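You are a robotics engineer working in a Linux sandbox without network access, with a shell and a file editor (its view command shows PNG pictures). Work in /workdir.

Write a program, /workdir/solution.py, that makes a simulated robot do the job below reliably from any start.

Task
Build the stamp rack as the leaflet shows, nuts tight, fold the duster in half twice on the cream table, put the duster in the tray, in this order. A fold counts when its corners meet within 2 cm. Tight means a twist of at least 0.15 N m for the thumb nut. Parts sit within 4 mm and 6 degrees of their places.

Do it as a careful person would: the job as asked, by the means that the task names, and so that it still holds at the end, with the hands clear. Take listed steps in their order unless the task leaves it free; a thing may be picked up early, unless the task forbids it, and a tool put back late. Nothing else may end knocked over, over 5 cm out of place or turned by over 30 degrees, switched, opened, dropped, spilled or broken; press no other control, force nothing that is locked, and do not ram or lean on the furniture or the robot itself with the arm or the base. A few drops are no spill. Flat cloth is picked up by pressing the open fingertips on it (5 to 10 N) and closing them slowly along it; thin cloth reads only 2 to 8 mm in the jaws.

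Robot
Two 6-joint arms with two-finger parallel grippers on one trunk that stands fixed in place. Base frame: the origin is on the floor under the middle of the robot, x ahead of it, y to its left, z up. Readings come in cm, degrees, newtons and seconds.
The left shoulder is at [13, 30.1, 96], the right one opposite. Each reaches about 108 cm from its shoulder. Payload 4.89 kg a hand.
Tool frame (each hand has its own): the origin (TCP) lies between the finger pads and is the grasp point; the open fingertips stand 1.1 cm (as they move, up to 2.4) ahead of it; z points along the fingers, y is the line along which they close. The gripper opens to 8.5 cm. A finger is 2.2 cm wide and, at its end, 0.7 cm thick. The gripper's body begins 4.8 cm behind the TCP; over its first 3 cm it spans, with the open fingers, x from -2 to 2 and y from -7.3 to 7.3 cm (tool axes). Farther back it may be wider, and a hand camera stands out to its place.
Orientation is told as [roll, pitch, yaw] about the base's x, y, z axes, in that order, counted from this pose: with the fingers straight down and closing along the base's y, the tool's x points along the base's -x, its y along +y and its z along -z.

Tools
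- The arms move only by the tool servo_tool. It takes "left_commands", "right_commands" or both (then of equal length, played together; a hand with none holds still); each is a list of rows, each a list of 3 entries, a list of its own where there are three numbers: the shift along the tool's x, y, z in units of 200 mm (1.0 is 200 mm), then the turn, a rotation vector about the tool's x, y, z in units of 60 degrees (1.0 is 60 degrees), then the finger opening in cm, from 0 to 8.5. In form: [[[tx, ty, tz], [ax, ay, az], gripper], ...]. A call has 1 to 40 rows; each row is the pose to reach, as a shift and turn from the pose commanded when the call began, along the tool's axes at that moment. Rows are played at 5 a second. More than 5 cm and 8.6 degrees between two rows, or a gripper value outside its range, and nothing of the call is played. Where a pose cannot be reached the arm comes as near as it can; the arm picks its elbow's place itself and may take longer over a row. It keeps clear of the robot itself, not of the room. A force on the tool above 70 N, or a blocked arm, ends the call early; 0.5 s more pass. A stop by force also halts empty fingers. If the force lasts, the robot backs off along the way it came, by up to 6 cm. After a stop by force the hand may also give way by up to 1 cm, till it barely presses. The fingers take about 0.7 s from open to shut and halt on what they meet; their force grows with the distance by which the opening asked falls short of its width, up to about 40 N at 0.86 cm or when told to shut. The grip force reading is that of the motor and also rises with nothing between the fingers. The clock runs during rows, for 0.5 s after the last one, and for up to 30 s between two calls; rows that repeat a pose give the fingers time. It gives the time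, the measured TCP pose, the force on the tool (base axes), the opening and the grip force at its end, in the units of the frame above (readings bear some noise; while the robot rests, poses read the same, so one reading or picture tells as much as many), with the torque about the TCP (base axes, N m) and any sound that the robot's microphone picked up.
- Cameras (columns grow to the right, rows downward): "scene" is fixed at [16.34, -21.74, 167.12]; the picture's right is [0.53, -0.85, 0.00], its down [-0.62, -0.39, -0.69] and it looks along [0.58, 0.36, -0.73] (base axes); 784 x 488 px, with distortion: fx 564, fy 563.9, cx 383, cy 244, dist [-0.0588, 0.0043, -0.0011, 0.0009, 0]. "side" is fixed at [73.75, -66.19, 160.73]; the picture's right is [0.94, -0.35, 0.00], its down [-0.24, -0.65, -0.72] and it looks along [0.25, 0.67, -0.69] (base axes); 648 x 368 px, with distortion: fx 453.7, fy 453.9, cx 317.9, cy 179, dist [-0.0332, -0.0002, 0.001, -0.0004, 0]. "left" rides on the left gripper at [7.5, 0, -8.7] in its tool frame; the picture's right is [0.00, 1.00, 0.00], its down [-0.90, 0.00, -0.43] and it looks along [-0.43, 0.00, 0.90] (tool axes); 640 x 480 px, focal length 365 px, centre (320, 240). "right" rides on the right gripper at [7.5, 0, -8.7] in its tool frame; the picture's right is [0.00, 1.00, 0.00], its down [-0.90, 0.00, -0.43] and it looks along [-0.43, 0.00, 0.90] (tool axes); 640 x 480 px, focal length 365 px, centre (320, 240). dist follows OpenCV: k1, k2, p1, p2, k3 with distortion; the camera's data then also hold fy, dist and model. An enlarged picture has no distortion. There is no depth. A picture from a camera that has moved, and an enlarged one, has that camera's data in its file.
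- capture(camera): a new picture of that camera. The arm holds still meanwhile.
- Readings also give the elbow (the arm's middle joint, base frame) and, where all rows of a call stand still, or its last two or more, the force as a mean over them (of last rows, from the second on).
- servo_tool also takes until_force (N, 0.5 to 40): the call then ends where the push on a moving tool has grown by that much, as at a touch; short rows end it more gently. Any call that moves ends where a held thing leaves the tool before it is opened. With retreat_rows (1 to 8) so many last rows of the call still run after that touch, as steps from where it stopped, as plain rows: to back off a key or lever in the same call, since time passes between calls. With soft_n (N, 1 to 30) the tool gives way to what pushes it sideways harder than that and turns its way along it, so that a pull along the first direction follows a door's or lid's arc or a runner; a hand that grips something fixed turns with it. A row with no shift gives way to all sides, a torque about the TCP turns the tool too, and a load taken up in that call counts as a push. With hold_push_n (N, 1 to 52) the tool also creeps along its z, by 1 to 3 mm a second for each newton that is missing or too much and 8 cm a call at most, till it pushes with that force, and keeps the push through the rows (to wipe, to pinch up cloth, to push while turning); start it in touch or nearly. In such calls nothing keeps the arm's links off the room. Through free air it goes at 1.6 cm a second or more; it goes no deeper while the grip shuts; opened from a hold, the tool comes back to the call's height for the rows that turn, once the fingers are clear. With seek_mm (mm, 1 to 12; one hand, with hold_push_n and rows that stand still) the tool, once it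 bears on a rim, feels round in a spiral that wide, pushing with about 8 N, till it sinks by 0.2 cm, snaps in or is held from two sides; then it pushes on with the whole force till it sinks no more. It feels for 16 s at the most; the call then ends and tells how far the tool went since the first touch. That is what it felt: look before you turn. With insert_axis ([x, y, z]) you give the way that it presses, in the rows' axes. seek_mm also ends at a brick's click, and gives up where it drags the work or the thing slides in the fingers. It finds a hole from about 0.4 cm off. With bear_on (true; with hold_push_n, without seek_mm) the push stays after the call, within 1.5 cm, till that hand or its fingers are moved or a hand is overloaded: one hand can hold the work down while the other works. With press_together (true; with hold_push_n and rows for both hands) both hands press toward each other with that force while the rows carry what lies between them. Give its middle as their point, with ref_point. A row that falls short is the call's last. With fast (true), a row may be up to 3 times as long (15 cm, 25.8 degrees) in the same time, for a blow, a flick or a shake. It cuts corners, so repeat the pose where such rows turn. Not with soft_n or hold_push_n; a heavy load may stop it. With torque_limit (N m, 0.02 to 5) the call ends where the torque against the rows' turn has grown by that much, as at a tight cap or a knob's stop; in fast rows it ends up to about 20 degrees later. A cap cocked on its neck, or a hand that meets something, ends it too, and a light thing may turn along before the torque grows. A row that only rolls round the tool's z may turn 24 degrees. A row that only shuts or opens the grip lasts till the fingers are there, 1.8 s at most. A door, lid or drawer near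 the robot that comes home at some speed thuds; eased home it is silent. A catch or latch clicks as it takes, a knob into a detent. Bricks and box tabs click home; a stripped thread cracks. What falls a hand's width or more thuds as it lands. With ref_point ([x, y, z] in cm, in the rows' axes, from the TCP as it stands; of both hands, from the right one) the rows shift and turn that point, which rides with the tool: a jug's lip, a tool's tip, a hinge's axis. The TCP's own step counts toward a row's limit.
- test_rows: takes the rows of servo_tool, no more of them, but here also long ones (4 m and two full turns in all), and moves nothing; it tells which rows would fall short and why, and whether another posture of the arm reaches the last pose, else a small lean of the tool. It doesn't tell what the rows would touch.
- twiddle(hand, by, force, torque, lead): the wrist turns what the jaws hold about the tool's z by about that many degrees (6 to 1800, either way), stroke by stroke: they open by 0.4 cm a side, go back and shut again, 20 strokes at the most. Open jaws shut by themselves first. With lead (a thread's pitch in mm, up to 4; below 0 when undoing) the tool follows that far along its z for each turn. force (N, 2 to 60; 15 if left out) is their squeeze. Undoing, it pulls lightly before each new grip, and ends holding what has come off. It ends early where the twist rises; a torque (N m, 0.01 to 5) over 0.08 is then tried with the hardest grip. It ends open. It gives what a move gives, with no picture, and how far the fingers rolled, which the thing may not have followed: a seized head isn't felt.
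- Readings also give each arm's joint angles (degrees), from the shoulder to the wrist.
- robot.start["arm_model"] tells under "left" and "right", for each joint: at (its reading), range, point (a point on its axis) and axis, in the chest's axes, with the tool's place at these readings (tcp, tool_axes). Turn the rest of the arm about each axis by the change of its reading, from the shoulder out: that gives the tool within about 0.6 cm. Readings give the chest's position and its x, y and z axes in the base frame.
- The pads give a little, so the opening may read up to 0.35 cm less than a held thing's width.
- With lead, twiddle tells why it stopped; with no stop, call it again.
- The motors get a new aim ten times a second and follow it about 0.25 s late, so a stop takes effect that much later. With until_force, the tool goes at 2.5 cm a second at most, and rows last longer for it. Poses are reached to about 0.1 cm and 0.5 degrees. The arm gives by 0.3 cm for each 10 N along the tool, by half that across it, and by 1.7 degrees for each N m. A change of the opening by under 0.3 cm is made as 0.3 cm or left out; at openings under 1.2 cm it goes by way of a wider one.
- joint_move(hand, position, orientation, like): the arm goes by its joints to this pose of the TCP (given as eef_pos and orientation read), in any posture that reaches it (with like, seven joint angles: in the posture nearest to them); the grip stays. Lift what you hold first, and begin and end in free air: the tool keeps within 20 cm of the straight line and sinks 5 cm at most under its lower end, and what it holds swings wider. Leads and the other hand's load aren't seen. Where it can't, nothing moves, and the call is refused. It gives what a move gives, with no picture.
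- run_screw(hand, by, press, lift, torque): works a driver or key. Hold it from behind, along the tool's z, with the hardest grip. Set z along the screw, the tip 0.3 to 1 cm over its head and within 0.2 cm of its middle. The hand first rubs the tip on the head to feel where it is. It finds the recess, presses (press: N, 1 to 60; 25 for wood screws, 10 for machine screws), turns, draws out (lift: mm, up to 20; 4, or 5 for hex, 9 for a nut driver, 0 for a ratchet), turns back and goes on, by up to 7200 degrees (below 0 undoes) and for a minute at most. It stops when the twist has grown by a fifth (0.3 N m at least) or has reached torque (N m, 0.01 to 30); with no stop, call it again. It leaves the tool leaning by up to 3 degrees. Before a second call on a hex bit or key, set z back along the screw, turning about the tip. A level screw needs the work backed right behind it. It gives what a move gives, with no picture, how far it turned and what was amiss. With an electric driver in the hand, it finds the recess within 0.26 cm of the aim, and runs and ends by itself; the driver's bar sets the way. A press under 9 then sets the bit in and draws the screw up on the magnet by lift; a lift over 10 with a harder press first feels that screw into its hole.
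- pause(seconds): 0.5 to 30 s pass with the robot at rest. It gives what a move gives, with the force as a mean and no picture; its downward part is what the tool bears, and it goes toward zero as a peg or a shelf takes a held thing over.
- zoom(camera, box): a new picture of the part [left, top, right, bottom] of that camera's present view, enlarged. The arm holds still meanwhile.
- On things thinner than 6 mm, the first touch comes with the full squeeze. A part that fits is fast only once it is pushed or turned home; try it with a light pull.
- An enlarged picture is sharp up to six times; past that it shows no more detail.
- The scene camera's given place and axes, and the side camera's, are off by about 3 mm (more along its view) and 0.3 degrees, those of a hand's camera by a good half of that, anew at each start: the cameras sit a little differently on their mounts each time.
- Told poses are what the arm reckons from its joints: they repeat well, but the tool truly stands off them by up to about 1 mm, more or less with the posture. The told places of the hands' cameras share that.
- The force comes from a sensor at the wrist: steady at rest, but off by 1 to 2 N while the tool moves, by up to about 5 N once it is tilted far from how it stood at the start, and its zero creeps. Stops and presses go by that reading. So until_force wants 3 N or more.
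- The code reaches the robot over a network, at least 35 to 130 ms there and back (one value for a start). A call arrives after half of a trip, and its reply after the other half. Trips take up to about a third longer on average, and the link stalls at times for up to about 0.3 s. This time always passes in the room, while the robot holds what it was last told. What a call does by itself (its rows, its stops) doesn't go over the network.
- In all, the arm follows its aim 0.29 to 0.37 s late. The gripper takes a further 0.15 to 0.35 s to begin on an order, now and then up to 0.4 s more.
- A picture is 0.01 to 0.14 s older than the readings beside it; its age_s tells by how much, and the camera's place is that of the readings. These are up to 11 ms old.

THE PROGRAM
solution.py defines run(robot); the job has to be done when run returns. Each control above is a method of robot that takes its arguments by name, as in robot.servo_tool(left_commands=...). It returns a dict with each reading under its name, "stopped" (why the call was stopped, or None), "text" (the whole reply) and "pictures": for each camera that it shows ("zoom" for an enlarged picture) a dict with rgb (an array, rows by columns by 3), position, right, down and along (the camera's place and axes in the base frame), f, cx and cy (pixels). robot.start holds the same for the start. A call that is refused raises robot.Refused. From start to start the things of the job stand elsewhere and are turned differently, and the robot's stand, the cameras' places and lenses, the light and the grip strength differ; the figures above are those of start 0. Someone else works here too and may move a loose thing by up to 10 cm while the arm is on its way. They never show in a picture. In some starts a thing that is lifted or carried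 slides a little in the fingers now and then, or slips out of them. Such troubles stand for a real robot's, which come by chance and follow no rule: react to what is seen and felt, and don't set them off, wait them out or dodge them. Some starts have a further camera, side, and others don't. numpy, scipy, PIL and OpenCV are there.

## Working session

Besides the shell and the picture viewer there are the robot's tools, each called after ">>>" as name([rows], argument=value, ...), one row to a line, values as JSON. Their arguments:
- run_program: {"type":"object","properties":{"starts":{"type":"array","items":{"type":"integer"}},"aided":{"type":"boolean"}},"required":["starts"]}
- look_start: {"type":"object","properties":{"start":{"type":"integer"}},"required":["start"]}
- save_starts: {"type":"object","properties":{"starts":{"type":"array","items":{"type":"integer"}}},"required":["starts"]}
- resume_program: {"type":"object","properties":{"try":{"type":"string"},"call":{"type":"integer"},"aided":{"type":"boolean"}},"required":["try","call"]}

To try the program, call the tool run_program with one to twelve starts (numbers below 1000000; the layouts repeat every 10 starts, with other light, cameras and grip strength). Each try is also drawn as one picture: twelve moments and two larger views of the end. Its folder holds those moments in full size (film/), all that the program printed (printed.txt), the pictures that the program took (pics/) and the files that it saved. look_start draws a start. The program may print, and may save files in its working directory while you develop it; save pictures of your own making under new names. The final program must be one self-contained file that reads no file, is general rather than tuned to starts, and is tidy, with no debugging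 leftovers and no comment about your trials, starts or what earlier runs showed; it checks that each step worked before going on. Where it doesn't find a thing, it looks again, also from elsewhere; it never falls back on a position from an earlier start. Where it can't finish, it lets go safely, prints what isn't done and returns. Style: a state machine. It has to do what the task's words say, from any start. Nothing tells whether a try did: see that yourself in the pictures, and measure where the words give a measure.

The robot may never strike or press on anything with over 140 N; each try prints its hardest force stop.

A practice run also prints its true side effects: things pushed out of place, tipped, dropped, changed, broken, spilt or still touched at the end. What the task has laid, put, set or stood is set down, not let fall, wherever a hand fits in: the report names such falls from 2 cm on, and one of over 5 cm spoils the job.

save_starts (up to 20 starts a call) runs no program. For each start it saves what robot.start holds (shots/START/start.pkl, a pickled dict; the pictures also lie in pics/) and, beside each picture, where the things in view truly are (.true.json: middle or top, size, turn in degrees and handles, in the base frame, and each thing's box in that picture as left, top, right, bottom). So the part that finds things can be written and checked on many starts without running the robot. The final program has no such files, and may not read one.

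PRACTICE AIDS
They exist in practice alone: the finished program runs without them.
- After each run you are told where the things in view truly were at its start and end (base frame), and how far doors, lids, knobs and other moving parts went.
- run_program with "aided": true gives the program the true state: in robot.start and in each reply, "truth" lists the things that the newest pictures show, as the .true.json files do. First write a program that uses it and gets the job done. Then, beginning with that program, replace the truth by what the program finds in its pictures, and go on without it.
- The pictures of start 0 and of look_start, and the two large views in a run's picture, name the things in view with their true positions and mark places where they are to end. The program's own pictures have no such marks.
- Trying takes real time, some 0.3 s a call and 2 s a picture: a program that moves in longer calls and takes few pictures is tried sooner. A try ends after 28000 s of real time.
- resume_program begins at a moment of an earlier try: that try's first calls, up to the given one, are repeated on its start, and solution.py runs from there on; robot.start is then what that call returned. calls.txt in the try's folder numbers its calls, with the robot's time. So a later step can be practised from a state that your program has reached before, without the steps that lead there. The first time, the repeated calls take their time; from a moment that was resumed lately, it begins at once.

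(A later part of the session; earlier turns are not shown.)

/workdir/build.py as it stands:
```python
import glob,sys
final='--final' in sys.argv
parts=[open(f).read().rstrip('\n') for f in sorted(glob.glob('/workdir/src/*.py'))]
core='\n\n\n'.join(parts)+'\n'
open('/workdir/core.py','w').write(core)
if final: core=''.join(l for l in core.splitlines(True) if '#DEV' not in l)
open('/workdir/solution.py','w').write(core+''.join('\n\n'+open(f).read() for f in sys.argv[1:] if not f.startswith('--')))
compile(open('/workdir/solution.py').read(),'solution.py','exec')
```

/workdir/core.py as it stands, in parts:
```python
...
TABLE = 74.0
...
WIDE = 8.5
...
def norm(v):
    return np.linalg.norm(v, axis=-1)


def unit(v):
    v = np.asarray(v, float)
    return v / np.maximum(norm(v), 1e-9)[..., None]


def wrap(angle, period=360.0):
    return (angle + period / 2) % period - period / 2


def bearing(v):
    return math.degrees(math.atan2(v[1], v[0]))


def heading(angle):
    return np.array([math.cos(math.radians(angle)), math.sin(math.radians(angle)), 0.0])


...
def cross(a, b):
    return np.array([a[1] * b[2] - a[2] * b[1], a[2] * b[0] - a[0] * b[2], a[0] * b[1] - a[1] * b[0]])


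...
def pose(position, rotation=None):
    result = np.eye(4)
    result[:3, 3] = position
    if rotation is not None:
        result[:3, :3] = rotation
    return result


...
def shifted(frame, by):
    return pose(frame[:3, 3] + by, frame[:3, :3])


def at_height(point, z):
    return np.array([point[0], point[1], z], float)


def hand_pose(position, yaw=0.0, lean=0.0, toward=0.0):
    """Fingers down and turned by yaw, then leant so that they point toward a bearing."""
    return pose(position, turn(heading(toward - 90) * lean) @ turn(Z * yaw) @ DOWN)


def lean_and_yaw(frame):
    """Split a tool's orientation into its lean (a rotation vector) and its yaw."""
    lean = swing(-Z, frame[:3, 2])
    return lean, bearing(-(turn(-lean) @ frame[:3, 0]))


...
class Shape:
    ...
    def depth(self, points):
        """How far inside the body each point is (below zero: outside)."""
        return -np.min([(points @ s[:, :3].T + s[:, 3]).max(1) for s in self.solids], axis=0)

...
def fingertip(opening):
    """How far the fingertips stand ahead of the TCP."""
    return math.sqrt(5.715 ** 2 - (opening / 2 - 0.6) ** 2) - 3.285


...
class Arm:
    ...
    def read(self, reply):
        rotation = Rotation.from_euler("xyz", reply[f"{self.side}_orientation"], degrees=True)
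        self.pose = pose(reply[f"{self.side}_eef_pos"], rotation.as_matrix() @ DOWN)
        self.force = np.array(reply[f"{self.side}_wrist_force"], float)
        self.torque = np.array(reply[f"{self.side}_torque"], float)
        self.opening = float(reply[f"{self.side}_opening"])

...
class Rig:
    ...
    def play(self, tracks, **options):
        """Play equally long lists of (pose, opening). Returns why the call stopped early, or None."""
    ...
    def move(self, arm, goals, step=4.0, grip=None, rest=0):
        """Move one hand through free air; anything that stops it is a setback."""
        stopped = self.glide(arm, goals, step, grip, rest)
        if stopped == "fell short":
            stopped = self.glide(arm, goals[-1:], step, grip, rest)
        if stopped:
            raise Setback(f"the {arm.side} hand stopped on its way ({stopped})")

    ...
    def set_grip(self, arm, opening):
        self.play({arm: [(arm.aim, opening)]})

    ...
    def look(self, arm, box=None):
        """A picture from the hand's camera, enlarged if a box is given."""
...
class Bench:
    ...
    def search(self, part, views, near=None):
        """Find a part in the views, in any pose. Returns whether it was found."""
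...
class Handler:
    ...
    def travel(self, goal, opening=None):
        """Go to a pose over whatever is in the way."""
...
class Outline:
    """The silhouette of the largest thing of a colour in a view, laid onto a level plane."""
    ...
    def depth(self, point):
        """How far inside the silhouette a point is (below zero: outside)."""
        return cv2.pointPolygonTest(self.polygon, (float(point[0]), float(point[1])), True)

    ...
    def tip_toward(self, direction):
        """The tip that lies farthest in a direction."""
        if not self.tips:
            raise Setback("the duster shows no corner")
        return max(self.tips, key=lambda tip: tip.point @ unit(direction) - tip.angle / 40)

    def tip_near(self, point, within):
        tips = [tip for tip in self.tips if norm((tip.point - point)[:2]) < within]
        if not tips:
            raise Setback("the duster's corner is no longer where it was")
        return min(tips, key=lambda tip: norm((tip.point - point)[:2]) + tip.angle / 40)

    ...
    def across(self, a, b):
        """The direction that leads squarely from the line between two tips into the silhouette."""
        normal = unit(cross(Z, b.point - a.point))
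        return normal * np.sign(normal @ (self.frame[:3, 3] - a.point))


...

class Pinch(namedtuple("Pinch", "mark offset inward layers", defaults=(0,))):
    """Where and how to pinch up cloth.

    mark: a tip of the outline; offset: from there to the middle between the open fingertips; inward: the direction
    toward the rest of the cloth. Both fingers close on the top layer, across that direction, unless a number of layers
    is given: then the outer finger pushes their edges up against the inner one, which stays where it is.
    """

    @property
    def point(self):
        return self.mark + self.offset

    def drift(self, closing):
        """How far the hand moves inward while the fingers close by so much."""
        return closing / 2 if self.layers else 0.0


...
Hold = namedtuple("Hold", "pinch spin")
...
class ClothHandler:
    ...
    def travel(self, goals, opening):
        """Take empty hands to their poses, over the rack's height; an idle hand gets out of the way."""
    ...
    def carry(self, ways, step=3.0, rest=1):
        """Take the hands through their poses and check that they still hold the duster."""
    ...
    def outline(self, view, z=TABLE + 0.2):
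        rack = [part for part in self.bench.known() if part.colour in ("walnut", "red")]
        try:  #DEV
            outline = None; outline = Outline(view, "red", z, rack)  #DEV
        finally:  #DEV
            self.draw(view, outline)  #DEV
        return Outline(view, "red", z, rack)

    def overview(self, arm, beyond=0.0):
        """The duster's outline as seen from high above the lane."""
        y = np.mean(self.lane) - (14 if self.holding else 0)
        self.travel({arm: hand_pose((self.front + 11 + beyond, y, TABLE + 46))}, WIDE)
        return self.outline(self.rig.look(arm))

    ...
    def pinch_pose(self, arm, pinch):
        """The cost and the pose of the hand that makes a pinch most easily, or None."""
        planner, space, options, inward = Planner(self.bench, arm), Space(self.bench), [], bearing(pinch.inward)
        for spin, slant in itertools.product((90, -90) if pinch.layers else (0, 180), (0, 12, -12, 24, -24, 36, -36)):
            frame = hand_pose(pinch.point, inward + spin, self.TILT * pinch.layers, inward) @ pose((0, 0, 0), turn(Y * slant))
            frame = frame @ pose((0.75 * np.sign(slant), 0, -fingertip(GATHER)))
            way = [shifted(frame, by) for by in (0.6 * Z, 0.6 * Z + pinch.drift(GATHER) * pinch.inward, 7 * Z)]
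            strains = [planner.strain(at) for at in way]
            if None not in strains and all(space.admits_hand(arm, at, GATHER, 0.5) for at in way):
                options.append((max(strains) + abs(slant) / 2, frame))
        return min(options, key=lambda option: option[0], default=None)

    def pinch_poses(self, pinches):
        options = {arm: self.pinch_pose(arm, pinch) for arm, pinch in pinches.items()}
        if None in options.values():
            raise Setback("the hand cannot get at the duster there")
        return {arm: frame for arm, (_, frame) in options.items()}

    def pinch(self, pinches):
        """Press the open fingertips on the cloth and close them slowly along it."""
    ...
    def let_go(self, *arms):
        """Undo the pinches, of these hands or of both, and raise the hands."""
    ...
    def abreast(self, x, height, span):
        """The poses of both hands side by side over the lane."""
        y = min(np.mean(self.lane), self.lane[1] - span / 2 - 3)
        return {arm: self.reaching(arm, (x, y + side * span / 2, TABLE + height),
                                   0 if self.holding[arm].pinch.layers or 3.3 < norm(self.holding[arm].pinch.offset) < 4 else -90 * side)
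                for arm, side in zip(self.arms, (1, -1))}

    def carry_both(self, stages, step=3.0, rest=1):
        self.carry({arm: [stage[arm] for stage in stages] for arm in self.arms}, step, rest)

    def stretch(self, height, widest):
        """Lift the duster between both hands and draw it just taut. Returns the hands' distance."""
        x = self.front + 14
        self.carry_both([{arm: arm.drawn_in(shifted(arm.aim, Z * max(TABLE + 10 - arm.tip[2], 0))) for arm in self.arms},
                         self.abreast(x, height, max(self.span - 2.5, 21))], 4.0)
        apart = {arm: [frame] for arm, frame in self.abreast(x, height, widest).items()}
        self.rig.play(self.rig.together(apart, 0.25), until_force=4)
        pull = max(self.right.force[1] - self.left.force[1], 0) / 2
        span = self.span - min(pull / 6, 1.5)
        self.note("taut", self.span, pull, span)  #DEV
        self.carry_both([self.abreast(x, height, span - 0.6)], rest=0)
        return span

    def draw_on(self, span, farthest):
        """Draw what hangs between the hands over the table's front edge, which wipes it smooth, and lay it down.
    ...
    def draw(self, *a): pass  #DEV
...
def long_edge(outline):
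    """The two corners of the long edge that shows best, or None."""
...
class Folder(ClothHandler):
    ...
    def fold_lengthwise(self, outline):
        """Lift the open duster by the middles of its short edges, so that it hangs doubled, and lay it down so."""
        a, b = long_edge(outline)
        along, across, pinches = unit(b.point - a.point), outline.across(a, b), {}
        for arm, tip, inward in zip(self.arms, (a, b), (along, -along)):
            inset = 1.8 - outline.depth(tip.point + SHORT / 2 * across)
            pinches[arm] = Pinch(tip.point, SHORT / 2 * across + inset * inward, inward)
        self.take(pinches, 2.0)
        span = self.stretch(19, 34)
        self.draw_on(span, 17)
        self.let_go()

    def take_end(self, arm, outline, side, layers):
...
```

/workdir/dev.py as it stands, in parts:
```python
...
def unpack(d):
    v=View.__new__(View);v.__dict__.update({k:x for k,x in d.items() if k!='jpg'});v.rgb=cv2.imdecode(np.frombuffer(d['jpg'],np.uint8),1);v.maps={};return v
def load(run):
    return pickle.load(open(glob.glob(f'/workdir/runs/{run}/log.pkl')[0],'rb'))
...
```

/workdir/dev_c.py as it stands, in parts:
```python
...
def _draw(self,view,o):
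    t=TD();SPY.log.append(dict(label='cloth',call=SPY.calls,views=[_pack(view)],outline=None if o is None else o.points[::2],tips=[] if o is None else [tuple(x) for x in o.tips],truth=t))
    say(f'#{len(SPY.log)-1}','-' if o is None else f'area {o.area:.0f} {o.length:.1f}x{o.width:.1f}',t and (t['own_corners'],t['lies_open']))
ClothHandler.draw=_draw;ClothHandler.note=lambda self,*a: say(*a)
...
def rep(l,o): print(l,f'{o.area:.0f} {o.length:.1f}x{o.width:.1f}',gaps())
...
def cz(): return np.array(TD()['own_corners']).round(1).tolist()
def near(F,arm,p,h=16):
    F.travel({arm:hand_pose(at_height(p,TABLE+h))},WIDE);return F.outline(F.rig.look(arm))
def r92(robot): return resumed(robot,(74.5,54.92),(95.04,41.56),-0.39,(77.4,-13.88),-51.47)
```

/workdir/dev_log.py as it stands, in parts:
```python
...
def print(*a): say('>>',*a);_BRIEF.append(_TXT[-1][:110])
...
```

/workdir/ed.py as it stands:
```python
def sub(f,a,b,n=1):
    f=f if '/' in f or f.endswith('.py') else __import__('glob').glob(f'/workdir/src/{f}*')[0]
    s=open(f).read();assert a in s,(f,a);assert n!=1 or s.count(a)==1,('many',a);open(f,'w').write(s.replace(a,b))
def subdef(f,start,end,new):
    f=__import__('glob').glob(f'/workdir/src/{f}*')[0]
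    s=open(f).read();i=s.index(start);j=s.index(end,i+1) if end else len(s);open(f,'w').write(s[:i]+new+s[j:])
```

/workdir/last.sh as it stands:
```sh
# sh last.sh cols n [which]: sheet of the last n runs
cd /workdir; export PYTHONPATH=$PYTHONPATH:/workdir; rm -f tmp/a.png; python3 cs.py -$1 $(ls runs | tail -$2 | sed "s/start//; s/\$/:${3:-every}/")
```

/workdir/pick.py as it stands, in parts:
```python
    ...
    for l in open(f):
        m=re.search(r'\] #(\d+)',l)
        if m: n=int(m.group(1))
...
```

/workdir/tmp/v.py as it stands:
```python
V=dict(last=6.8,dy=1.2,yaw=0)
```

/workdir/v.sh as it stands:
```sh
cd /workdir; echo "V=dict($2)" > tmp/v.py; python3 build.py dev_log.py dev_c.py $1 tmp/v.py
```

```bash
cd /workdir; export PYTHONPATH=$PYTHONPATH:/workdir
cat > dev_f3.py <<'E'
def fp(p,to,tilt,roll=-90): return hand_pose(p,to+roll,90-tilt,to)@pose(-Z*fingertip(0))
def lay1(F):
    L,R=F.arms
    for a,s in((L,1),(R,-1)): F.holding[a]=Hold(Pinch(0,np.zeros(3),0),wrap(lean_and_yaw(a.aim)[1]+90*s))
    span=F.span+.6;last=V['last']
    st=[F.abreast(F.front+x,h,span) for x,h in((-12,18),(-12,13),(-7,7),(last-5,4),(last,1.2))]
    F.carry_both(st[:3],3.5,0);F.carry_both(st[3:],2.);F.let_go()
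def flat(F,arm,y,tilt,roll=-90,to=0):
    g=fp((F.front-.7,y,TABLE+.15),to,tilt,roll);s=math.sin(math.radians(tilt))
    at=lambda k: shifted(g@pose(Z*(fingertip(0)-fingertip(k))),k/2*s*X)
    F.travel({arm:shifted(g,-8*X+8*Z)},7.)
    F.carry({arm:[shifted(at(7),-7*X-1*Z),at(7)]},3);F.draw(F.rig.look(arm),None)
    F.rig.play({arm:[(at(k),j) for k,j in zip((7,6,5,4,3,2,1,0,0,0),(6,5,4,3,2,1.2,0,0,0,0))]})
    print('flat',arm.opening,arm.force);F.draw(F.rig.look(arm),None);F.holding[arm]=Hold(Pinch(0,0,0),roll)
def fold2(F):
    L,R=F.arms
    o=F.overview(L,-4);rep('strip',o)
    nl,nr,fl,fr=(o.tip_toward(x*X+y*Y).point for x in(-1,1) for y in(1,-1));al=unit(fr-fl);ac=cross(al,Z)
    side=lambda f,s:(lambda q:q+s*al*o.depth(q))(f+ac*(f[0]-F.front-1)-2*s*al)
    nl,nr=side(fl,-1),side(fr,1);d=V['depth'];F.TILT=2.
    flat(F,R,nl[1]-1.6,35,90)
    p=Pinch(fl,1.6*ac+(d-2.5)*al,al,2)
    F.travel({L:shifted(F.pinch_poses({L:p})[L],7*Z)},5.);F.pinch({L:p});print('A',L.opening);F.draw(F.rig.look(L),None)
    yaw=bearing(al)+F.holding[L].spin;l0,r0=L.tip,R.tip+2*Z
    l1=at_height(fr+1.9*ac-V['short']*al,TABLE+1.8);r1=np.array([r0[0],nr[1]+1.6,TABLE+1.8])
    W=((.13,4,0,45),(.37,7,12,110),(.6,7,25,150),(.85,3,35,175),(1,0,35,180))
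    F.carry({L:[hand_pose(l0+s*(l1-l0)+h*Z,yaw,l,bearing(-al))@pose(-Z*fingertip(0)) for s,h,l,r in W],R:[fp(r0+s*(r1-r0)+h*Z,0,35,90-r) for s,h,l,r in W]},1.5,2)
    F.draw(F.rig.look(L),None);F.draw(F.rig.look(R),None)
    F.holding={};F.rig.set_grip(R,1.5);F.carry({R:[shifted(R.aim,-4*X),shifted(R.aim,-8*X+4*Z)]},1.5)
    F.rig.set_grip(L,2.);F.carry({L:[shifted(L.aim,3*al+.3*Z),shifted(L.aim,4*al+6*Z)]},1.5,0)
    o=near(F,L,(F.front+7,nr[1]+7));rep('fold2',o);print(cz())
    return nr
def tray(F,nr):
    L,R=F.arms
    flat(F,R,nr[1]+1.8,35,-90)
    to=wrap(F.tray.yaw,90);u=heading(to+45);c=F.tray.pose[:3,3]
    F.carry({R:[fp(R.tip+(4,5,10),0,50),fp(R.tip+(6,8,24),0,70),fp(c+12*u+25*Z,to,70)]},2.,3);F.draw(F.rig.look(R),None)
    F.carry({R:[fp(c+p*u+h*Z,to,t) for p,h,t in((12,20,70),(6,14,60),(-2,8,50),(-8,3,45))]},1.5);F.draw(F.rig.look(R),None)
    F.holding={};F.rig.set_grip(R,1.5);F.carry({R:[R.aim@pose(-8*Z)]},1.5)
    o=near(F,R,c,22);rep('tray',o);print(cz())
def main(robot):
    F=r92(robot)
    if F.holding: lay1(F)
    tray(F,fold2(F))
E
sh v.sh dev_f3.py "last=8,depth=3,short=2.5"
```

```text
(no output)
```

>>> resume_program(try="030_start92", call=82, aided=true)

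```text
start 92: the program ran to its end; ended at 194 s after 11 calls; force stops 0; side effects: duster is still touched; picture: runs/033_start92/film.png
truly, at the start (base frame, cm): stamp rack base middle [94.9, 41.6, 75.1], turned -91.0 degrees; small ink pad middle [89.6, 62.4, 74.8], turned -101.0 degrees; rack post middle [81.5, 64.0, 80.0], turned -90.0 degrees; rack post middle [81.5, 46.0, 80.0], turned -90.0 degrees; slotted bar middle [67.5, 55.0, 76.9], turned -90.0 degrees; round stamp middle [80.5, 55.0, 78.5], turned -90.0 degrees; round stamp middle [86.8, 53.0, 75.4], turned -180.0 degrees; round stamp middle [80.5, 59.6, 78.5], turned -90.0 degrees; thumb nut middle [71.3, 68.7, 75.2], turned 179.0 degrees; thumb nut middle [88.4, 72.0, 74.7], turned -73.0 degrees; stamp knob middle [76.8, 43.4, 76.7], turned 3.0 degrees; stamp knob middle [74.0, 55.0, 76.7], turned 90.0 degrees; stamp knob middle [60.2, 53.9, 75.1], turned 81.0 degrees; duster middle [86.0, 9.7, 76.0], its own corners [[78.9, 2.6, 74.1], [79.4, 14.1, 76.5], [92.1, 12.5, 74.1], [92.6, 1.4, 74.2]], 29% lying open; cream table top [98.5, 24.0, 74.0], turned -90.0 degrees; duster tray top [77.7, -13.9, 74.4], turned -51.0 degrees
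truly, at the end (base frame, cm): stamp rack base middle [94.9, 41.6, 75.1], turned -91.0 degrees; small ink pad middle [89.6, 62.4, 74.8], turned -101.0 degrees; rack post middle [81.5, 64.0, 80.0], turned -90.0 degrees; rack post middle [81.5, 46.0, 80.0], turned -90.0 degrees; slotted bar middle [67.5, 55.0, 76.9], turned -90.0 degrees; round stamp middle [80.5, 55.0, 78.5], turned -90.0 degrees; round stamp middle [86.8, 53.0, 75.4], turned -180.0 degrees; round stamp middle [80.5, 59.6, 78.5], turned -90.0 degrees; thumb nut middle [71.3, 68.7, 75.2], turned 179.0 degrees; thumb nut middle [88.4, 72.0, 74.7], turned -73.0 degrees; stamp knob middle [76.8, 43.4, 76.7], turned 3.0 degrees; stamp knob middle [74.0, 55.0, 76.7], turned 90.0 degrees; stamp knob middle [60.2, 53.9, 75.1], turned 81.0 degrees; duster middle [62.0, 22.7, 74.2], its own corners [[55.9, 40.0, 76.5], [57.2, 4.9, 74.3], [58.1, 5.0, 74.1], [56.0, 39.8, 76.3]], 50% lying open; cream table top [98.5, 24.0, 74.0], turned -90.0 degrees; duster tray top [77.8, -13.8, 74.4], turned -52.0 degrees
[6 183s] >> strip 428 35.7x12.4 [ 0.2  1.  35.2 35.2 35.2 35.2]
[10 194s] >> flat 0.26 [ 1.8 -0.9  3.6]
))
           ~~~~~^^^
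  File "solution.py", line 2697, in fold2
    F.travel({L:shifted(F.pinch_poses({L:p})[L],7*Z)},5.);F.pinch({L:p});print('A',L.opening);F.draw(F.rig.look(L),None)
                        ~~~~~~~~~~~~~^^^^^^^
  File "solution.py", line 2214, in pinch_poses
    raise Setback("the hand cannot get at the duster there")
<run_path>.Setback: the hand cannot get at the duster there

[11 194s] >> END real 47 pics 3
```

```bash
cd /workdir; sh last.sh 4 1
```

```text
(no output)
```

View /workdir/tmp/a.png

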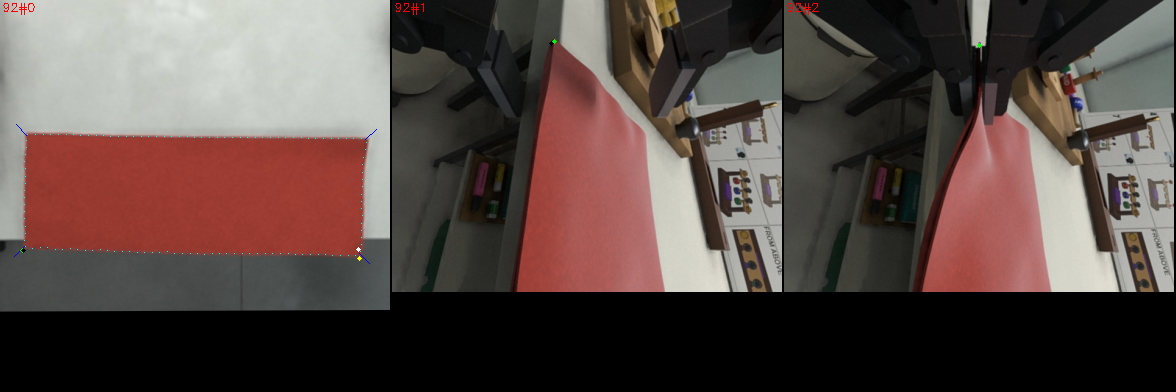

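```bash
cd /workdir; export PYTHONPATH=$PYTHONPATH:/workdir
python3 - <<'E'
from ed import *
sub('dev_f3.py',"st=[F.abreast(F.front+x,h,span) for","st=[{a:shifted(f,-3*Y) for a,f in F.abreast(F.front+x,h,span).items()} for")
E
sh v.sh dev_f3.py "last=7.6,depth=3,short=2.5"
```

```text
(no output)
```

>>> resume_program(try="030_start92", call=82, aided=true)

```text
start 92: the program ran to its end; ended at 206 s after 16 calls; force stops 0; side effects: duster is still touched; picture: runs/034_start92/film.png
truly, at the start (base frame, cm): stamp rack base middle [94.9, 41.6, 75.1], turned -91.0 degrees; small ink pad middle [89.6, 62.4, 74.8], turned -101.0 degrees; rack post middle [81.5, 64.0, 80.0], turned -90.0 degrees; rack post middle [81.5, 46.0, 80.0], turned -90.0 degrees; slotted bar middle [67.5, 55.0, 76.9], turned -90.0 degrees; round stamp middle [80.5, 55.0, 78.5], turned -90.0 degrees; round stamp middle [86.8, 53.0, 75.4], turned -180.0 degrees; round stamp middle [80.5, 59.6, 78.5], turned -90.0 degrees; thumb nut middle [71.3, 68.7, 75.2], turned 179.0 degrees; thumb nut middle [88.4, 72.0, 74.7], turned -73.0 degrees; stamp knob middle [76.8, 43.4, 76.7], turned 3.0 degrees; stamp knob middle [74.0, 55.0, 76.7], turned 90.0 degrees; stamp knob middle [60.2, 53.9, 75.1], turned 81.0 degrees; duster middle [86.0, 9.7, 76.0], its own corners [[78.9, 2.6, 74.1], [79.4, 14.1, 76.5], [92.1, 12.5, 74.1], [92.6, 1.4, 74.2]], 29% lying open; cream table top [98.5, 24.0, 74.0], turned -90.0 degrees; duster tray top [77.7, -13.9, 74.4], turned -51.0 degrees
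truly, at the end (base frame, cm): stamp rack base middle [94.9, 41.6, 75.1], turned -91.0 degrees; small ink pad middle [89.6, 62.4, 74.8], turned -101.0 degrees; rack post middle [81.5, 64.0, 80.0], turned -90.0 degrees; rack post middle [81.5, 46.0, 80.0], turned -90.0 degrees; slotted bar middle [67.5, 55.0, 76.9], turned -90.0 degrees; round stamp middle [80.5, 55.0, 78.5], turned -90.0 degrees; round stamp middle [86.8, 53.0, 75.4], turned -180.0 degrees; round stamp middle [80.5, 59.6, 78.5], turned -90.0 degrees; thumb nut middle [71.3, 68.7, 75.2], turned 179.0 degrees; thumb nut middle [88.4, 72.0, 74.7], turned -73.0 degrees; stamp knob middle [76.8, 43.4, 76.7], turned 3.0 degrees; stamp knob middle [74.0, 55.0, 76.7], turned 90.0 degrees; stamp knob middle [60.2, 53.9, 75.1], turned 81.0 degrees; duster middle [61.3, 20.0, 74.1], its own corners [[55.7, 37.0, 76.5], [56.5, 2.4, 73.3], [57.4, 2.5, 73.4], [55.5, 36.8, 76.5]], 49% lying open; cream table top [98.5, 24.0, 74.0], turned -90.0 degrees; duster tray top [77.8, -13.8, 74.4], turned -52.0 degrees
[6 183s] >> strip 422 35.8x12.2 [ 0.3  0.9 35.1 35.1 35.1 35.1]
[10 193s] >> flat 0.26 [-1.6  0.2  4.2]
ine 2236, in pinch
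    self.carry({arm: [shifted(arm.aim, 2.0 * Z + 0.6 * pinch.inward)] for arm, pinch in pinches.items()}, 1.0)
    ~~~~~~~~~~^^^^^^^^^^^^^^^^^^^^^^^^^^^^^^^^^^^^^^^^^^^^^^^^^^^^^^^^^^^^^^^^^^^^^^^^^^^^^^^^^^^^^^^^^^^^^^^^
  File "solution.py", line 2170, in carry
    raise Slipped("the duster slipped out of the fingers")
<run_path>.Slipped: the duster slipped out of the fingers

[16 206s] >> END real 85 pics 3
```

```bash
cd /workdir; sh last.sh 5 1
```

```text
(no output)
```

View /workdir/tmp/a.png

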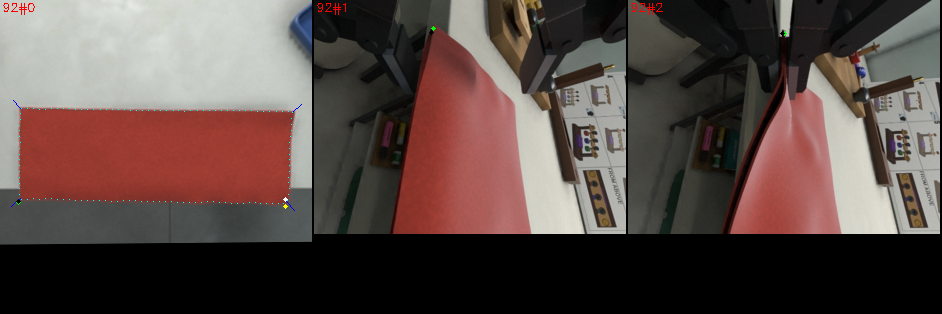

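```bash
cd /workdir; grep -v "^ " runs/034_start92/log.txt | tail -8 | cut -c1-200; ls runs/034_start92/film runs/034_start92/pics
```

```text
[11 193s] #2 - ([[55.7, 37.0, 76.5], [56.6, 2.0, 73.5], [57.5, 2.1, 73.7], [55.5, 36.8, 76.5]], 0.49)
[13 198s] carry right 0.26 [-0.7  0.   3.9] 
[15 204s] pinched left 0.0 [0.  2.2 8.5] [67.85 34.02 76.49] 4
[16 206s] carry right 0.26 [ 2.1 -1.3 -0.3] left 0.0 [ 0.3 -0.2 -0.6] 
Traceback (most recent call last):
<run_path>.Slipped: the duster slipped out of the fingers

[16 206s] >> END real 85 pics 3
runs/034_start92/film:
00_167s.png
01_167s.png
02_178s.png
03_178s.png
04_178s.png
05_188s.png
06_188s.png
07_198s.png
08_198s.png
09_198s.png
10_206s.png
11_206s.png

runs/034_start92/pics:
112_left.json
112_left.png
116_right.json
116_right.png
118_right.json
118_right.png
```

```bash
cd /workdir; export PYTHONPATH=$PYTHONPATH:/workdir
python3 - <<'E'
from ed import *
s=open('dev_f3.py').read();i=s.index('def fold2');j=s.index('def tray')
s=s[:i]+'''def fold2(F):
    L,R=F.arms;l1=R.tip+.6*Z+V['dl']*Y;F.let_go(R);yaw=lean_and_yaw(L.aim)[1];print('yaw',yaw)
    F.travel({R:hand_pose((F.front+5,l1[1]+4,TABLE+32))},WIDE);o=F.outline(F.rig.look(R));rep('strip',o);print(cz())
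    nl,nr=(o.tip_toward(-X+y*Y).point for y in(1,-1));print(nl,nr)
    flat(F,R,nl[1]-1.6,35,90)
    l0,r0=L.tip,R.tip+1.2*Z;r1=np.array([r0[0],nr[1]+1.6+V['dl'],TABLE+1.8])
    W=((.03,3,0,15),(.15,6,10,55),(.37,8,20,110),(.6,7,20,150),(.85,3,20,175),(1,0,20,180))
    F.carry({L:[hand_pose(l0+s*(l1-l0)+h*Z,yaw+r,l,180)@pose(-Z*fingertip(0)) for s,h,l,r in W],R:[fp(r0+s*(r1-r0)+h*Z,0,35,90-r) for s,h,l,r in W]},1.5,2)
    F.draw(F.rig.look(L),None);F.draw(F.rig.look(R),None)
    F.holding={};F.rig.set_grip(R,1.5);F.carry({R:[shifted(R.aim,-4*X),shifted(R.aim,-8*X+4*Z)]},1.5)
    F.rig.set_grip(L,2.);F.carry({L:[shifted(L.aim,3*X+.3*Z),shifted(L.aim,4*X+6*Z)]},1.5,0)
    o=near(F,L,(F.front+7,nr[1]+7));rep('fold2',o);print(cz())
    return nr
'''+s[j:]
open('dev_f3.py','w').write(s.replace("F.carry_both(st[3:],2.);F.let_go()","F.carry_both(st[3:],2.)"))
E
sh v.sh dev_f3.py "last=7.8,dl=.3"
```

```text
(no output)
```

>>> resume_program(try="030_start92", call=82, aided=true)

```text
start 92: the program ran to its end; ended at 189 s after 8 calls; force stops 0; side effects: duster is still touched; picture: runs/035_start92/film.png
truly, at the start (base frame, cm): stamp rack base middle [94.9, 41.6, 75.1], turned -91.0 degrees; small ink pad middle [89.6, 62.4, 74.8], turned -101.0 degrees; rack post middle [81.5, 64.0, 80.0], turned -90.0 degrees; rack post middle [81.5, 46.0, 80.0], turned -90.0 degrees; slotted bar middle [67.5, 55.0, 76.9], turned -90.0 degrees; round stamp middle [80.5, 55.0, 78.5], turned -90.0 degrees; round stamp middle [86.8, 53.0, 75.4], turned -180.0 degrees; round stamp middle [80.5, 59.6, 78.5], turned -90.0 degrees; thumb nut middle [71.3, 68.7, 75.2], turned 179.0 degrees; thumb nut middle [88.4, 72.0, 74.7], turned -73.0 degrees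; stamp knob middle [76.8, 43.4, 76.7], turned 3.0 degrees; stamp knob middle [74.0, 55.0, 76.7], turned 90.0 degrees; stamp knob middle [60.2, 53.9, 75.1], turned 81.0 degrees; duster middle [86.0, 9.7, 76.0], its own corners [[78.9, 2.6, 74.1], [79.4, 14.1, 76.5], [92.1, 12.5, 74.1], [92.6, 1.4, 74.2]], 29% lying open; cream table top [98.5, 24.0, 74.0], turned -90.0 degrees; duster tray top [77.7, -13.9, 74.4], turned -51.0 degrees
truly, at the end (base frame, cm): stamp rack base middle [94.9, 41.6, 75.1], turned -91.0 degrees; small ink pad middle [89.6, 62.4, 74.8], turned -101.0 degrees; rack post middle [81.5, 64.0, 80.0], turned -90.0 degrees; rack post middle [81.5, 46.0, 80.0], turned -90.0 degrees; slotted bar middle [67.5, 55.0, 76.9], turned -90.0 degrees; round stamp middle [80.5, 55.0, 78.5], turned -90.0 degrees; round stamp middle [86.8, 53.0, 75.4], turned -180.0 degrees; round stamp middle [80.5, 59.6, 78.5], turned -90.0 degrees; thumb nut middle [71.3, 68.7, 75.2], turned 179.0 degrees; thumb nut middle [88.4, 72.0, 74.7], turned -73.0 degrees; stamp knob middle [76.8, 43.4, 76.7], turned 3.0 degrees; stamp knob middle [74.0, 55.0, 76.7], turned 90.0 degrees; stamp knob middle [60.2, 53.9, 75.1], turned 81.0 degrees; duster middle [62.7, 19.6, 74.3], its own corners [[57.8, 37.6, 74.4], [56.6, 2.2, 74.1], [57.6, 2.2, 73.9], [57.8, 37.6, 74.2]], 48% lying open; cream table top [98.5, 24.0, 74.0], turned -90.0 degrees; duster tray top [77.8, -13.8, 74.4], turned -52.0 degrees
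[4 179s] >> yaw 89.90
[6 183s] >> strip 419 36.1x12.5 [ 0.2  1.  35.3 35.3 35.4 35.4]
[6 183s] >> [[57.8, 37.6, 74.4], [56.6, 2.2, 74.1], [57.6, 2.2, 73.9], [57.8, 37.5, 74.2]]
[6 183s] >> [58.05 37.82 74.2 ] [56.7   2.38 74.2 ]
*X+8*Z)},7.)
    ~~~~~~~~^^^^^^^^^^^^^^^^^^^^^^^^^^^^^^
  File "solution.py", line 2161, in travel
    self.rig.follow(self.rig.together(ways, 4.5, opening, rest=1))
    ~~~~~~~~~~~~~~~^^^^^^^^^^^^^^^^^^^^^^^^^^^^^^^^^^^^^^^^^^^^^^^
  File "solution.py", line 534, in follow
    raise Setback(f"the hand stopped on its way ({stopped})")
<run_path>.Setback: the hand stopped on its way (out of reach)

[8 188s] >> END real 56 pics 1
```

```bash
cd /workdir; sh last.sh 5 1
```

```text
(no output)
```

View /workdir/tmp/a.png

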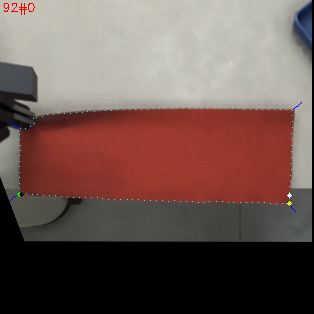

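```bash
cd /workdir; export PYTHONPATH=$PYTHONPATH:/workdir
python3 - <<'E'
from ed import *
sub('80','''class Pinch(namedtuple("Pinch", "mark offset inward layers", defaults=(0,))):''','''class Pinch(namedtuple("Pinch", "mark offset inward layers spins", defaults=(0, (0, 180)))):''')
sub('80',"(90, -90) if pinch.layers else (0, 180)","(90, -90) if pinch.layers else pinch.spins")
sub('80',"0 if self.holding[arm].pinch.layers or 3.3 < norm(self.holding[arm].pinch.offset) < 4 else","0 if self.holding[arm].pinch.layers else")
sub('85',"inset * inward, inward)","inset * inward, inward, spins=(0,) if arm is self.left else (0, 180))")
sub('85',"""        self.draw_on(span, 17)
        self.let_go()
""","""        return span
""")
s=open('dev_f3.py').read();i=s.index('def lay1');j=s.index('def flat')
s=s[:i]+'''def lay1(F):
    span=F.fold_lengthwise(F.outline(F.rig.look(F.left)));last=V['last']
    st=[{a:shifted(f,-2*Y) for a,f in F.abreast(F.front+x,h,span).items()} for x,h in((-12,18),(-12,13),(-7,7),(last-5,4),(last,1.2))]
    F.carry_both(st[:3],3.5,0);F.carry_both(st[3:],2.)
'''+s[j:]
s=s.replace("if F.holding: lay1(F)","if not F.holding: lay1(F)").replace("F.travel({arm:shifted(g,-8*X+8*Z)},7.)","F.rig.move(arm,[shifted(g,-10*X+8*Z-14*Y)],4.5,7.)")
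open('dev_f3.py','w').write(s)
E
sh v.sh dev_f3.py "last=7,dl=.3"
```

```text
(no output)
```

>>> resume_program(try="030_start92", call=72, aided=true)

```text
start 92: the program ran to its end; ended at 232 s after 39 calls; force stops 0; side effects: duster is still touched; picture: runs/036_start92/film.png
truly, at the start (base frame, cm): stamp rack base middle [94.9, 41.6, 75.1], turned -91.0 degrees; small ink pad middle [89.6, 62.4, 74.8], turned -101.0 degrees; rack post middle [81.5, 64.0, 80.0], turned -90.0 degrees; rack post middle [81.5, 46.0, 80.0], turned -90.0 degrees; slotted bar middle [67.5, 55.0, 76.9], turned -90.0 degrees; round stamp middle [80.5, 55.0, 78.5], turned -90.0 degrees; round stamp middle [86.8, 53.0, 75.4], turned -180.0 degrees; round stamp middle [80.5, 59.6, 78.5], turned -90.0 degrees; thumb nut middle [71.3, 68.7, 75.2], turned 179.0 degrees; thumb nut middle [88.4, 72.0, 74.7], turned -73.0 degrees; stamp knob middle [76.8, 43.4, 76.7], turned 3.0 degrees; stamp knob middle [74.0, 55.0, 76.7], turned 90.0 degrees; stamp knob middle [60.2, 53.9, 75.1], turned 81.0 degrees; duster middle [86.0, 9.7, 76.0], its own corners [[78.9, 2.6, 74.1], [79.4, 14.1, 76.5], [92.1, 12.5, 74.1], [92.6, 1.4, 74.2]], 29% lying open; cream table top [98.5, 24.0, 74.0], turned -90.0 degrees; duster tray top [77.7, -13.9, 74.4], turned -51.0 degrees
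truly, at the end (base frame, cm): stamp rack base middle [94.9, 41.6, 75.1], turned -91.0 degrees; small ink pad middle [89.6, 62.4, 74.8], turned -101.0 degrees; rack post middle [81.5, 64.0, 80.0], turned -90.0 degrees; rack post middle [81.5, 46.0, 80.0], turned -90.0 degrees; slotted bar middle [67.5, 55.0, 76.9], turned -90.0 degrees; round stamp middle [80.5, 55.0, 78.5], turned -90.0 degrees; round stamp middle [86.8, 53.0, 75.4], turned -180.0 degrees; round stamp middle [80.5, 59.6, 78.5], turned -90.0 degrees; thumb nut middle [71.3, 68.7, 75.2], turned 179.0 degrees; thumb nut middle [88.4, 72.0, 74.7], turned -73.0 degrees; stamp knob middle [76.8, 43.4, 76.7], turned 3.0 degrees; stamp knob middle [74.0, 55.0, 76.7], turned 90.0 degrees; stamp knob middle [60.2, 53.9, 75.1], turned 81.0 degrees; duster middle [62.0, 13.6, 82.0], its own corners [[60.8, 8.5, 86.3], [63.7, 9.3, 81.6], [62.7, 8.9, 84.1], [60.1, 8.5, 88.1]], 15% lying open; cream table top [98.5, 24.0, 74.0], turned -90.0 degrees; duster tray top [77.8, -13.8, 74.4], turned -52.0 degrees
[17 187s] >> strip 368 36.7x11.2 [ 3.1  3.4 35.2 35.2 35.2 35.5]
[17 187s] >> [[56.1, 38.4, 71.1], [56.5, 3.2, 70.9], [58.0, 3.4, 73.9], [57.7, 38.6, 73.8]]
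[17 187s] >> [65.65 39.33 74.2 ] [57.    3.54 74.2 ]
[21 196s] >> flat 0.48 [-0.5 -2.9  0. ]
[32 218s] >> fold2 222 19.5x14.1 [2.6 3.3 3.5 4.2 5.5 7.7]
[32 218s] >> [[55.3, 3.5, 72.4], [56.5, 4.7, 67.2], [57.1, 3.6, 70.5], [57.7, 3.1, 74.6]]
[36 228s] >> flat 0.61 [-1.2 -0.9  5.2]
^^^^^^^^^^^^^^^^^^^^^^^^^^^^^^^^^^^^^^^^^^^^^^^^^^^^^^^^^^^^^^^^^^
  File "solution.py", line 2166, in carry
    self.rig.follow(self.rig.together(ways, step, rest=rest))
    ~~~~~~~~~~~~~~~^^^^^^^^^^^^^^^^^^^^^^^^^^^^^^^^^^^^^^^^^^
  File "solution.py", line 534, in follow
    raise Setback(f"the hand stopped on its way ({stopped})")
<run_path>.Setback: the hand stopped on its way (out of reach)

[39 232s] >> END real 226 pics 11
```

```bash
cd /workdir; sh last.sh 5 1
```

```text
(no output)
```

View /workdir/tmp/a.png

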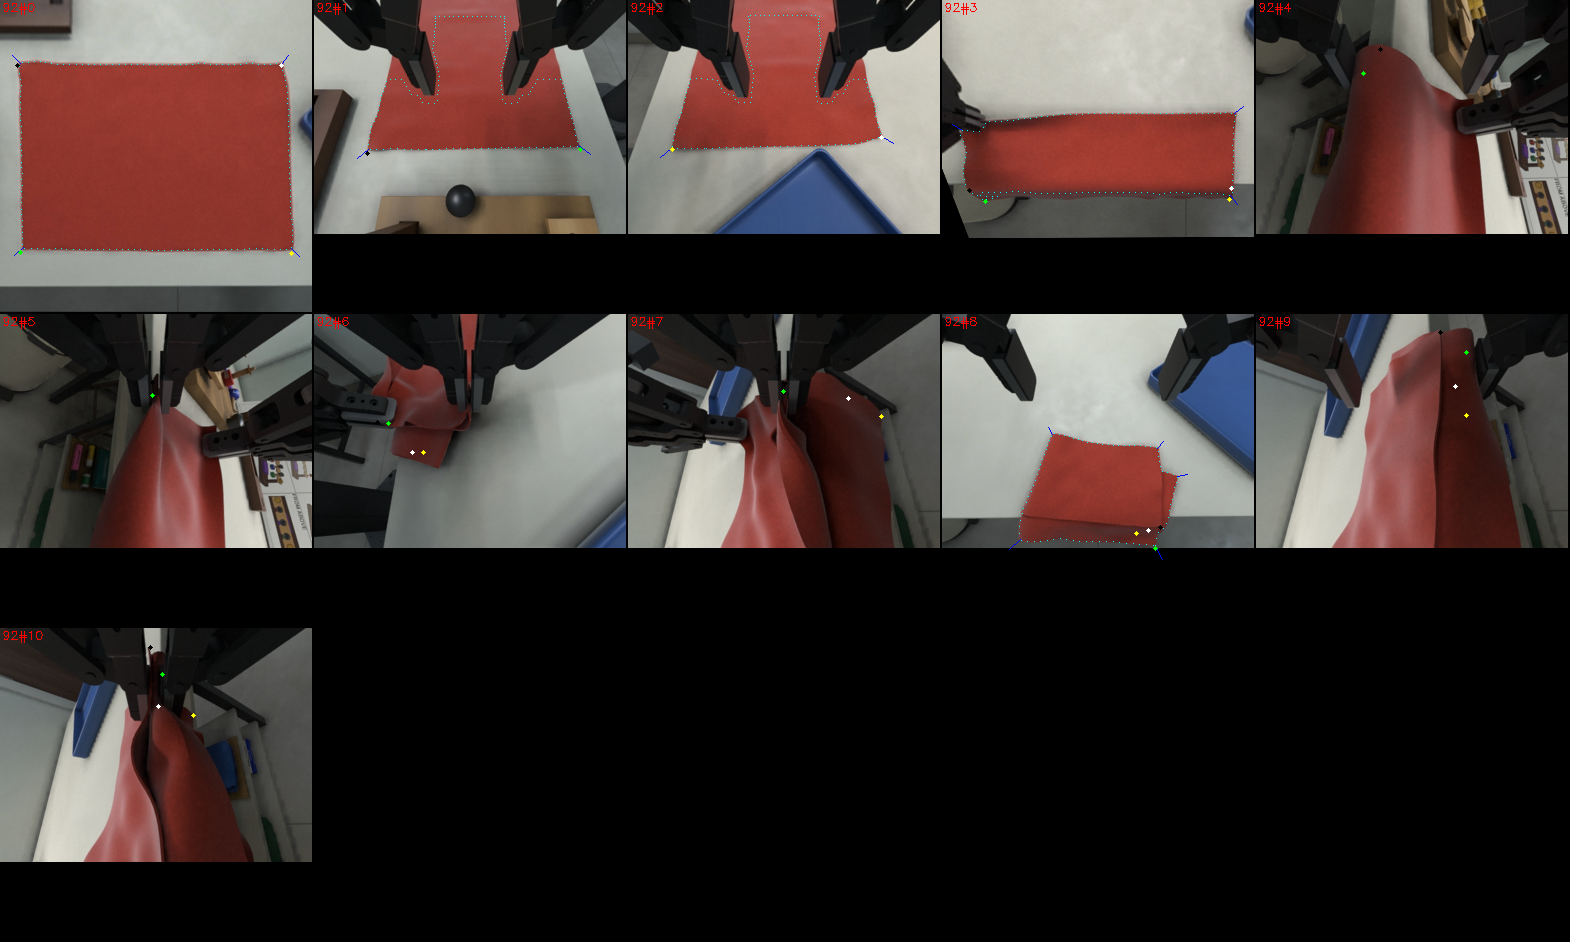

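```bash
cd /workdir; head -16 runs/036_start92/log.txt | cut -c1-170; sed -n 58,73p runs/030_start92/log.txt | cut -c1-170
```

```text
[1 143s] #0 area 840 35.6x24.6 ([[63.3, 37.8, 74.2], [63.2, 2.6, 74.3], [87.5, 3.9, 74.3], [87.7, 38.2, 74.1]], 1.0)
[3 148s] #1 area 354 24.6x23.4 ([[63.3, 37.8, 74.2], [63.2, 2.6, 74.3], [87.5, 3.9, 74.3], [87.7, 38.2, 74.1]], 1.0)
[3 148s] mark [-0.45 -0.15  0.  ]
[4 148s] #2 area 353 24.9x23.3 ([[63.3, 37.8, 74.2], [63.2, 2.6, 74.3], [87.5, 3.9, 74.3], [87.7, 38.2, 74.1]], 1.0)
[4 148s] mark [-0.72  0.2   0.  ]
[5 150s] carry 
[7 164s] pinched left 0.26 [ 0.4 -1.8  9.5] [76.08 35.77 76.56] 1 right 0.26 [-1.8 -0.8  9.1] [76.06  4.58 76.65] 0
[8 166s] carry left 0.26 [ 0.6 -0.1 -1. ] right 0.26 [-0.6 -0.1 -0.3] 
[9 168s] carry left 0.26 [ 0.4 -0.3 -0.7] right 0.26 [-0.1 -0.4 -0.7] 
[10 171s] taut 32.12 2.10 31.77
[11 172s] carry left 0.26 [-0.2  0.4 -1. ] right 0.26 [ 0.  -0.3 -0.3] 
[12 175s] carry left 0.26 [ 0.4 -0.3 -0.2] right 0.26 [-0.5  0.1  0. ] 
[13 178s] carry left 0.26 [ 0.1 -0.3 -0.1] right 0.26 [-0.4  0.1  0.2] 
[15 183s] carry left 0.26 [ 0.2 -0.4 -0.1] 
[15 183s] >> yaw -89.99
[17 187s] #3 area 368 36.7x11.2 ([[56.1, 38.4, 71.1], [56.5, 3.2, 70.9], [58.0, 3.4, 73.9], [57.7, 38.6, 73.8]], 0.44)
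[72 143s] #14 area 838 35.6x24.6 ([[63.3, 37.8, 74.2], [63.2, 2.6, 74.3], [87.5, 3.9, 74.3], [87.7, 38.2, 74.1]], 1.0)
[72 143s] >> view2 838 35.6x24.6 [24.3 24.4 34.3 35.2 41.7 43.2]
[74 148s] #15 area 306 24.7x12.9 ([[63.3, 37.8, 74.2], [63.2, 2.6, 74.3], [87.5, 3.9, 74.3], [87.7, 38.2, 74.1]], 1.0)
[74 148s] mark [-0.19  0.17  0.  ]
[75 148s] #16 area 364 24.6x24.2 ([[63.3, 37.8, 74.2], [63.2, 2.6, 74.3], [87.5, 3.9, 74.3], [87.7, 38.2, 74.1]], 1.0)
[75 148s] mark [-0.31  0.12  0.  ]
[76 150s] carry 
[78 160s] pinched left 0.26 [-0.2  0.9  9.7] [75.75 35.83 76.56] 0 right 0.26 [-1.3 -1.   8.8] [75.76  4.61 76.62] 0
[79 162s] carry left 0.26 [ 0.5  0.1 -1.2] right 0.26 [-0.1 -0.4 -0.2] 
[80 164s] carry left 0.26 [ 0.5 -0.2 -1.2] right 0.26 [-0.3 -0.5 -0.3] 
[81 167s] taut 32.93 2.70 32.48
[82 168s] carry left 0.26 [ 0.4  0.7 -0.9] right 0.26 [ 0.  -0.6 -0.2] 
[82 168s] last 17.00 1.20
[83 171s] carry left 0.26 [ 0.1  0.4 -0.1] right 0.26 [-0.5  0.1 -0.1] 
[84 175s] carry left 0.26 [-0.6 -0.7  1.6] right 0.26 [-0.6  0.   1. ] 
[86 179s] carry 
```

```bash
cd /workdir; export PYTHONPATH=$PYTHONPATH:/workdir; cat dev.py | head -30
cat > tmp/m1.py <<'E'
from dev import *
import re,glob
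for f in sorted(glob.glob('runs/030_*/log.txt')):
    T=open(f).read()
    if '>> fold1' not in T: continue
    h=T[:T.index('>> fold1')];n=int(re.findall(r'\] #(\d+)',h)[-1]);L=load(f.split('/')[1])
    pin=re.findall(r'pinched left \S+ \[.*?\] \[(.*?)\] \d+ right \S+ \[.*?\] \[(.*?)\]',h)[-1];pin=[np.array(p.split(),float) for p in pin]
    C=np.array(L[n-3]['truth']['own_corners']);o=Outline(unpack(L[n-3]['views'][0]),'red',74.2);a,b=long_edge(o);ac=o.across(a,b);out=[]
    for k,t in enumerate((a,b)):
        c=C[np.argmin(norm(C-t.point))];far=C[np.argmin(norm(C-c-24*ac))];o2=Outline(unpack(L[n-2+k]['views'][0]),'red',74.2)
        out+=['ov %.2f close %.2f pinch %.2f far %.1f |'%((t.point-c)@ac,(o2.tip_near(t.point,9).point-c)@ac,(pin[k]-c)@ac,(far-c)@ac)]
    print(f[9:16],round(o.area),*out,re.search(r'fold1.*\[(.{9})',T).group(1))
E
python3 tmp/m1.py
```

```text
import sys;sys.path.insert(0,'/workdir')
from core import *
import pickle,time,glob
from vis import hs,vs
np.set_printoptions(suppress=True,precision=2,linewidth=170)
def draw(view,items,others=(),sc=1,crop=None,flip=True,gain=1):
    im=np.clip(view.rgb[...,::-1]*float(gain),0,255).astype(np.uint8);x0=y0=0
    if crop is not None:
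        P,size,out=crop;c=view.project(P);h=size*view.scale(np.array(P))/2;sc=out/(2*h);x0,y0=c-h
    else: out=None
    M=np.array([[sc,0,-x0*sc],[0,sc,-y0*sc]],float);im=cv2.warpAffine(im,M,(out,out) if out else (int(640*sc),int(480*sc)),flags=cv2.INTER_CUBIC)
    for shape,fr in items:
        e=visible_edges(shape,fr,view,[o for o in others if o.pose is not fr],True)
        for p,o in zip(e.pixels,e.outline): cv2.circle(im,tuple(((p-(x0,y0))*sc).round().astype(int).tolist()),0 if sc<=1 else 1,(0,255,0) if o else(0,255,255),-1)
    return np.ascontiguousarray(im[::-1,::-1]) if flip else im
CAMAX=np.array([[0,1,0],[-0.903,0,-0.43],[-0.43,0,0.903]]);CAMAX=unit(CAMAX)
def tool_of(c):
    R=np.array([c['right'],c['down'],c['along']]).T@CAMAX;u,_,vt=np.linalg.svd(R);R=u@vt
    return pose(c['position']-R@CAMERA,R)
def W(c,sh=np.zeros(3),op=8.53,white=None): return View(c,tool_of(c),op,sh,white)
def unpack(d):
    v=View.__new__(View);v.__dict__.update({k:x for k,x in d.items() if k!='jpg'});v.rgb=cv2.imdecode(np.frombuffer(d['jpg'],np.uint8),1);v.maps={};return v
def load(run):
    return pickle.load(open(glob.glob(f'/workdir/runs/{run}/log.pkl')[0],'rb'))
def bench_at(e):
    b=Bench();b.heaps=e['heaps']
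    for p,f,k in zip(b.parts,e['poses'],e['fitted']): p.pose=None if f is None else f.copy();p.fitted=k
    return b,[unpack(v) for v in e['views']],(None if e['part'] is None else b.parts[e['part']])
ST0=pickle.load(open('/workdir/shots/0/start.pkl','rb'));LEFT=Arm('left',ST0);RIGHT=Arm('right',ST0)
def sheet(items,cols=4,sc=.6,out='/workdir/tmp/a.png'):
start90 855 ov 0.12 close 0.22 pinch 12.26 far 23.5 | ov 0.13 close 0.28 pinch 12.18 far 24.8 |  0.5  0.7
start92 838 ov 0.30 close 0.13 pinch 12.45 far 24.4 | ov 0.40 close 0.06 pinch 12.56 far 24.3 |  0.1  0.7
start93 710 ov 0.04 close -0.14 pinch 12.20 far 18.2 | ov 0.07 close 0.04 pinch 12.20 far 19.7 |  1.1  1.6
start94 847 ov 0.48 close 0.09 pinch 12.64 far 23.9 | ov 0.43 close -0.36 pinch 12.52 far 24.3 |  1.   1.2
start95 843 ov -0.09 close 0.11 pinch 12.11 far 24.7 | ov 0.04 close 0.03 pinch 12.26 far 21.7 |  0.4  0.8
start96 840 ov 0.20 close -0.03 pinch 12.35 far 24.4 | ov -0.02 close 0.03 pinch 12.12 far 24.5 |  0.6  0.6
start97 736 ov -0.13 close -0.37 pinch 12.02 far 18.5 | ov -0.10 close -0.10 pinch 12.06 far 19.0 |  1.2  1.2
start98 839 ov -0.08 close 0.08 pinch 12.09 far 24.3 | ov -0.11 close 0.08 pinch 12.04 far 24.5 |  0.9  1.9
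```

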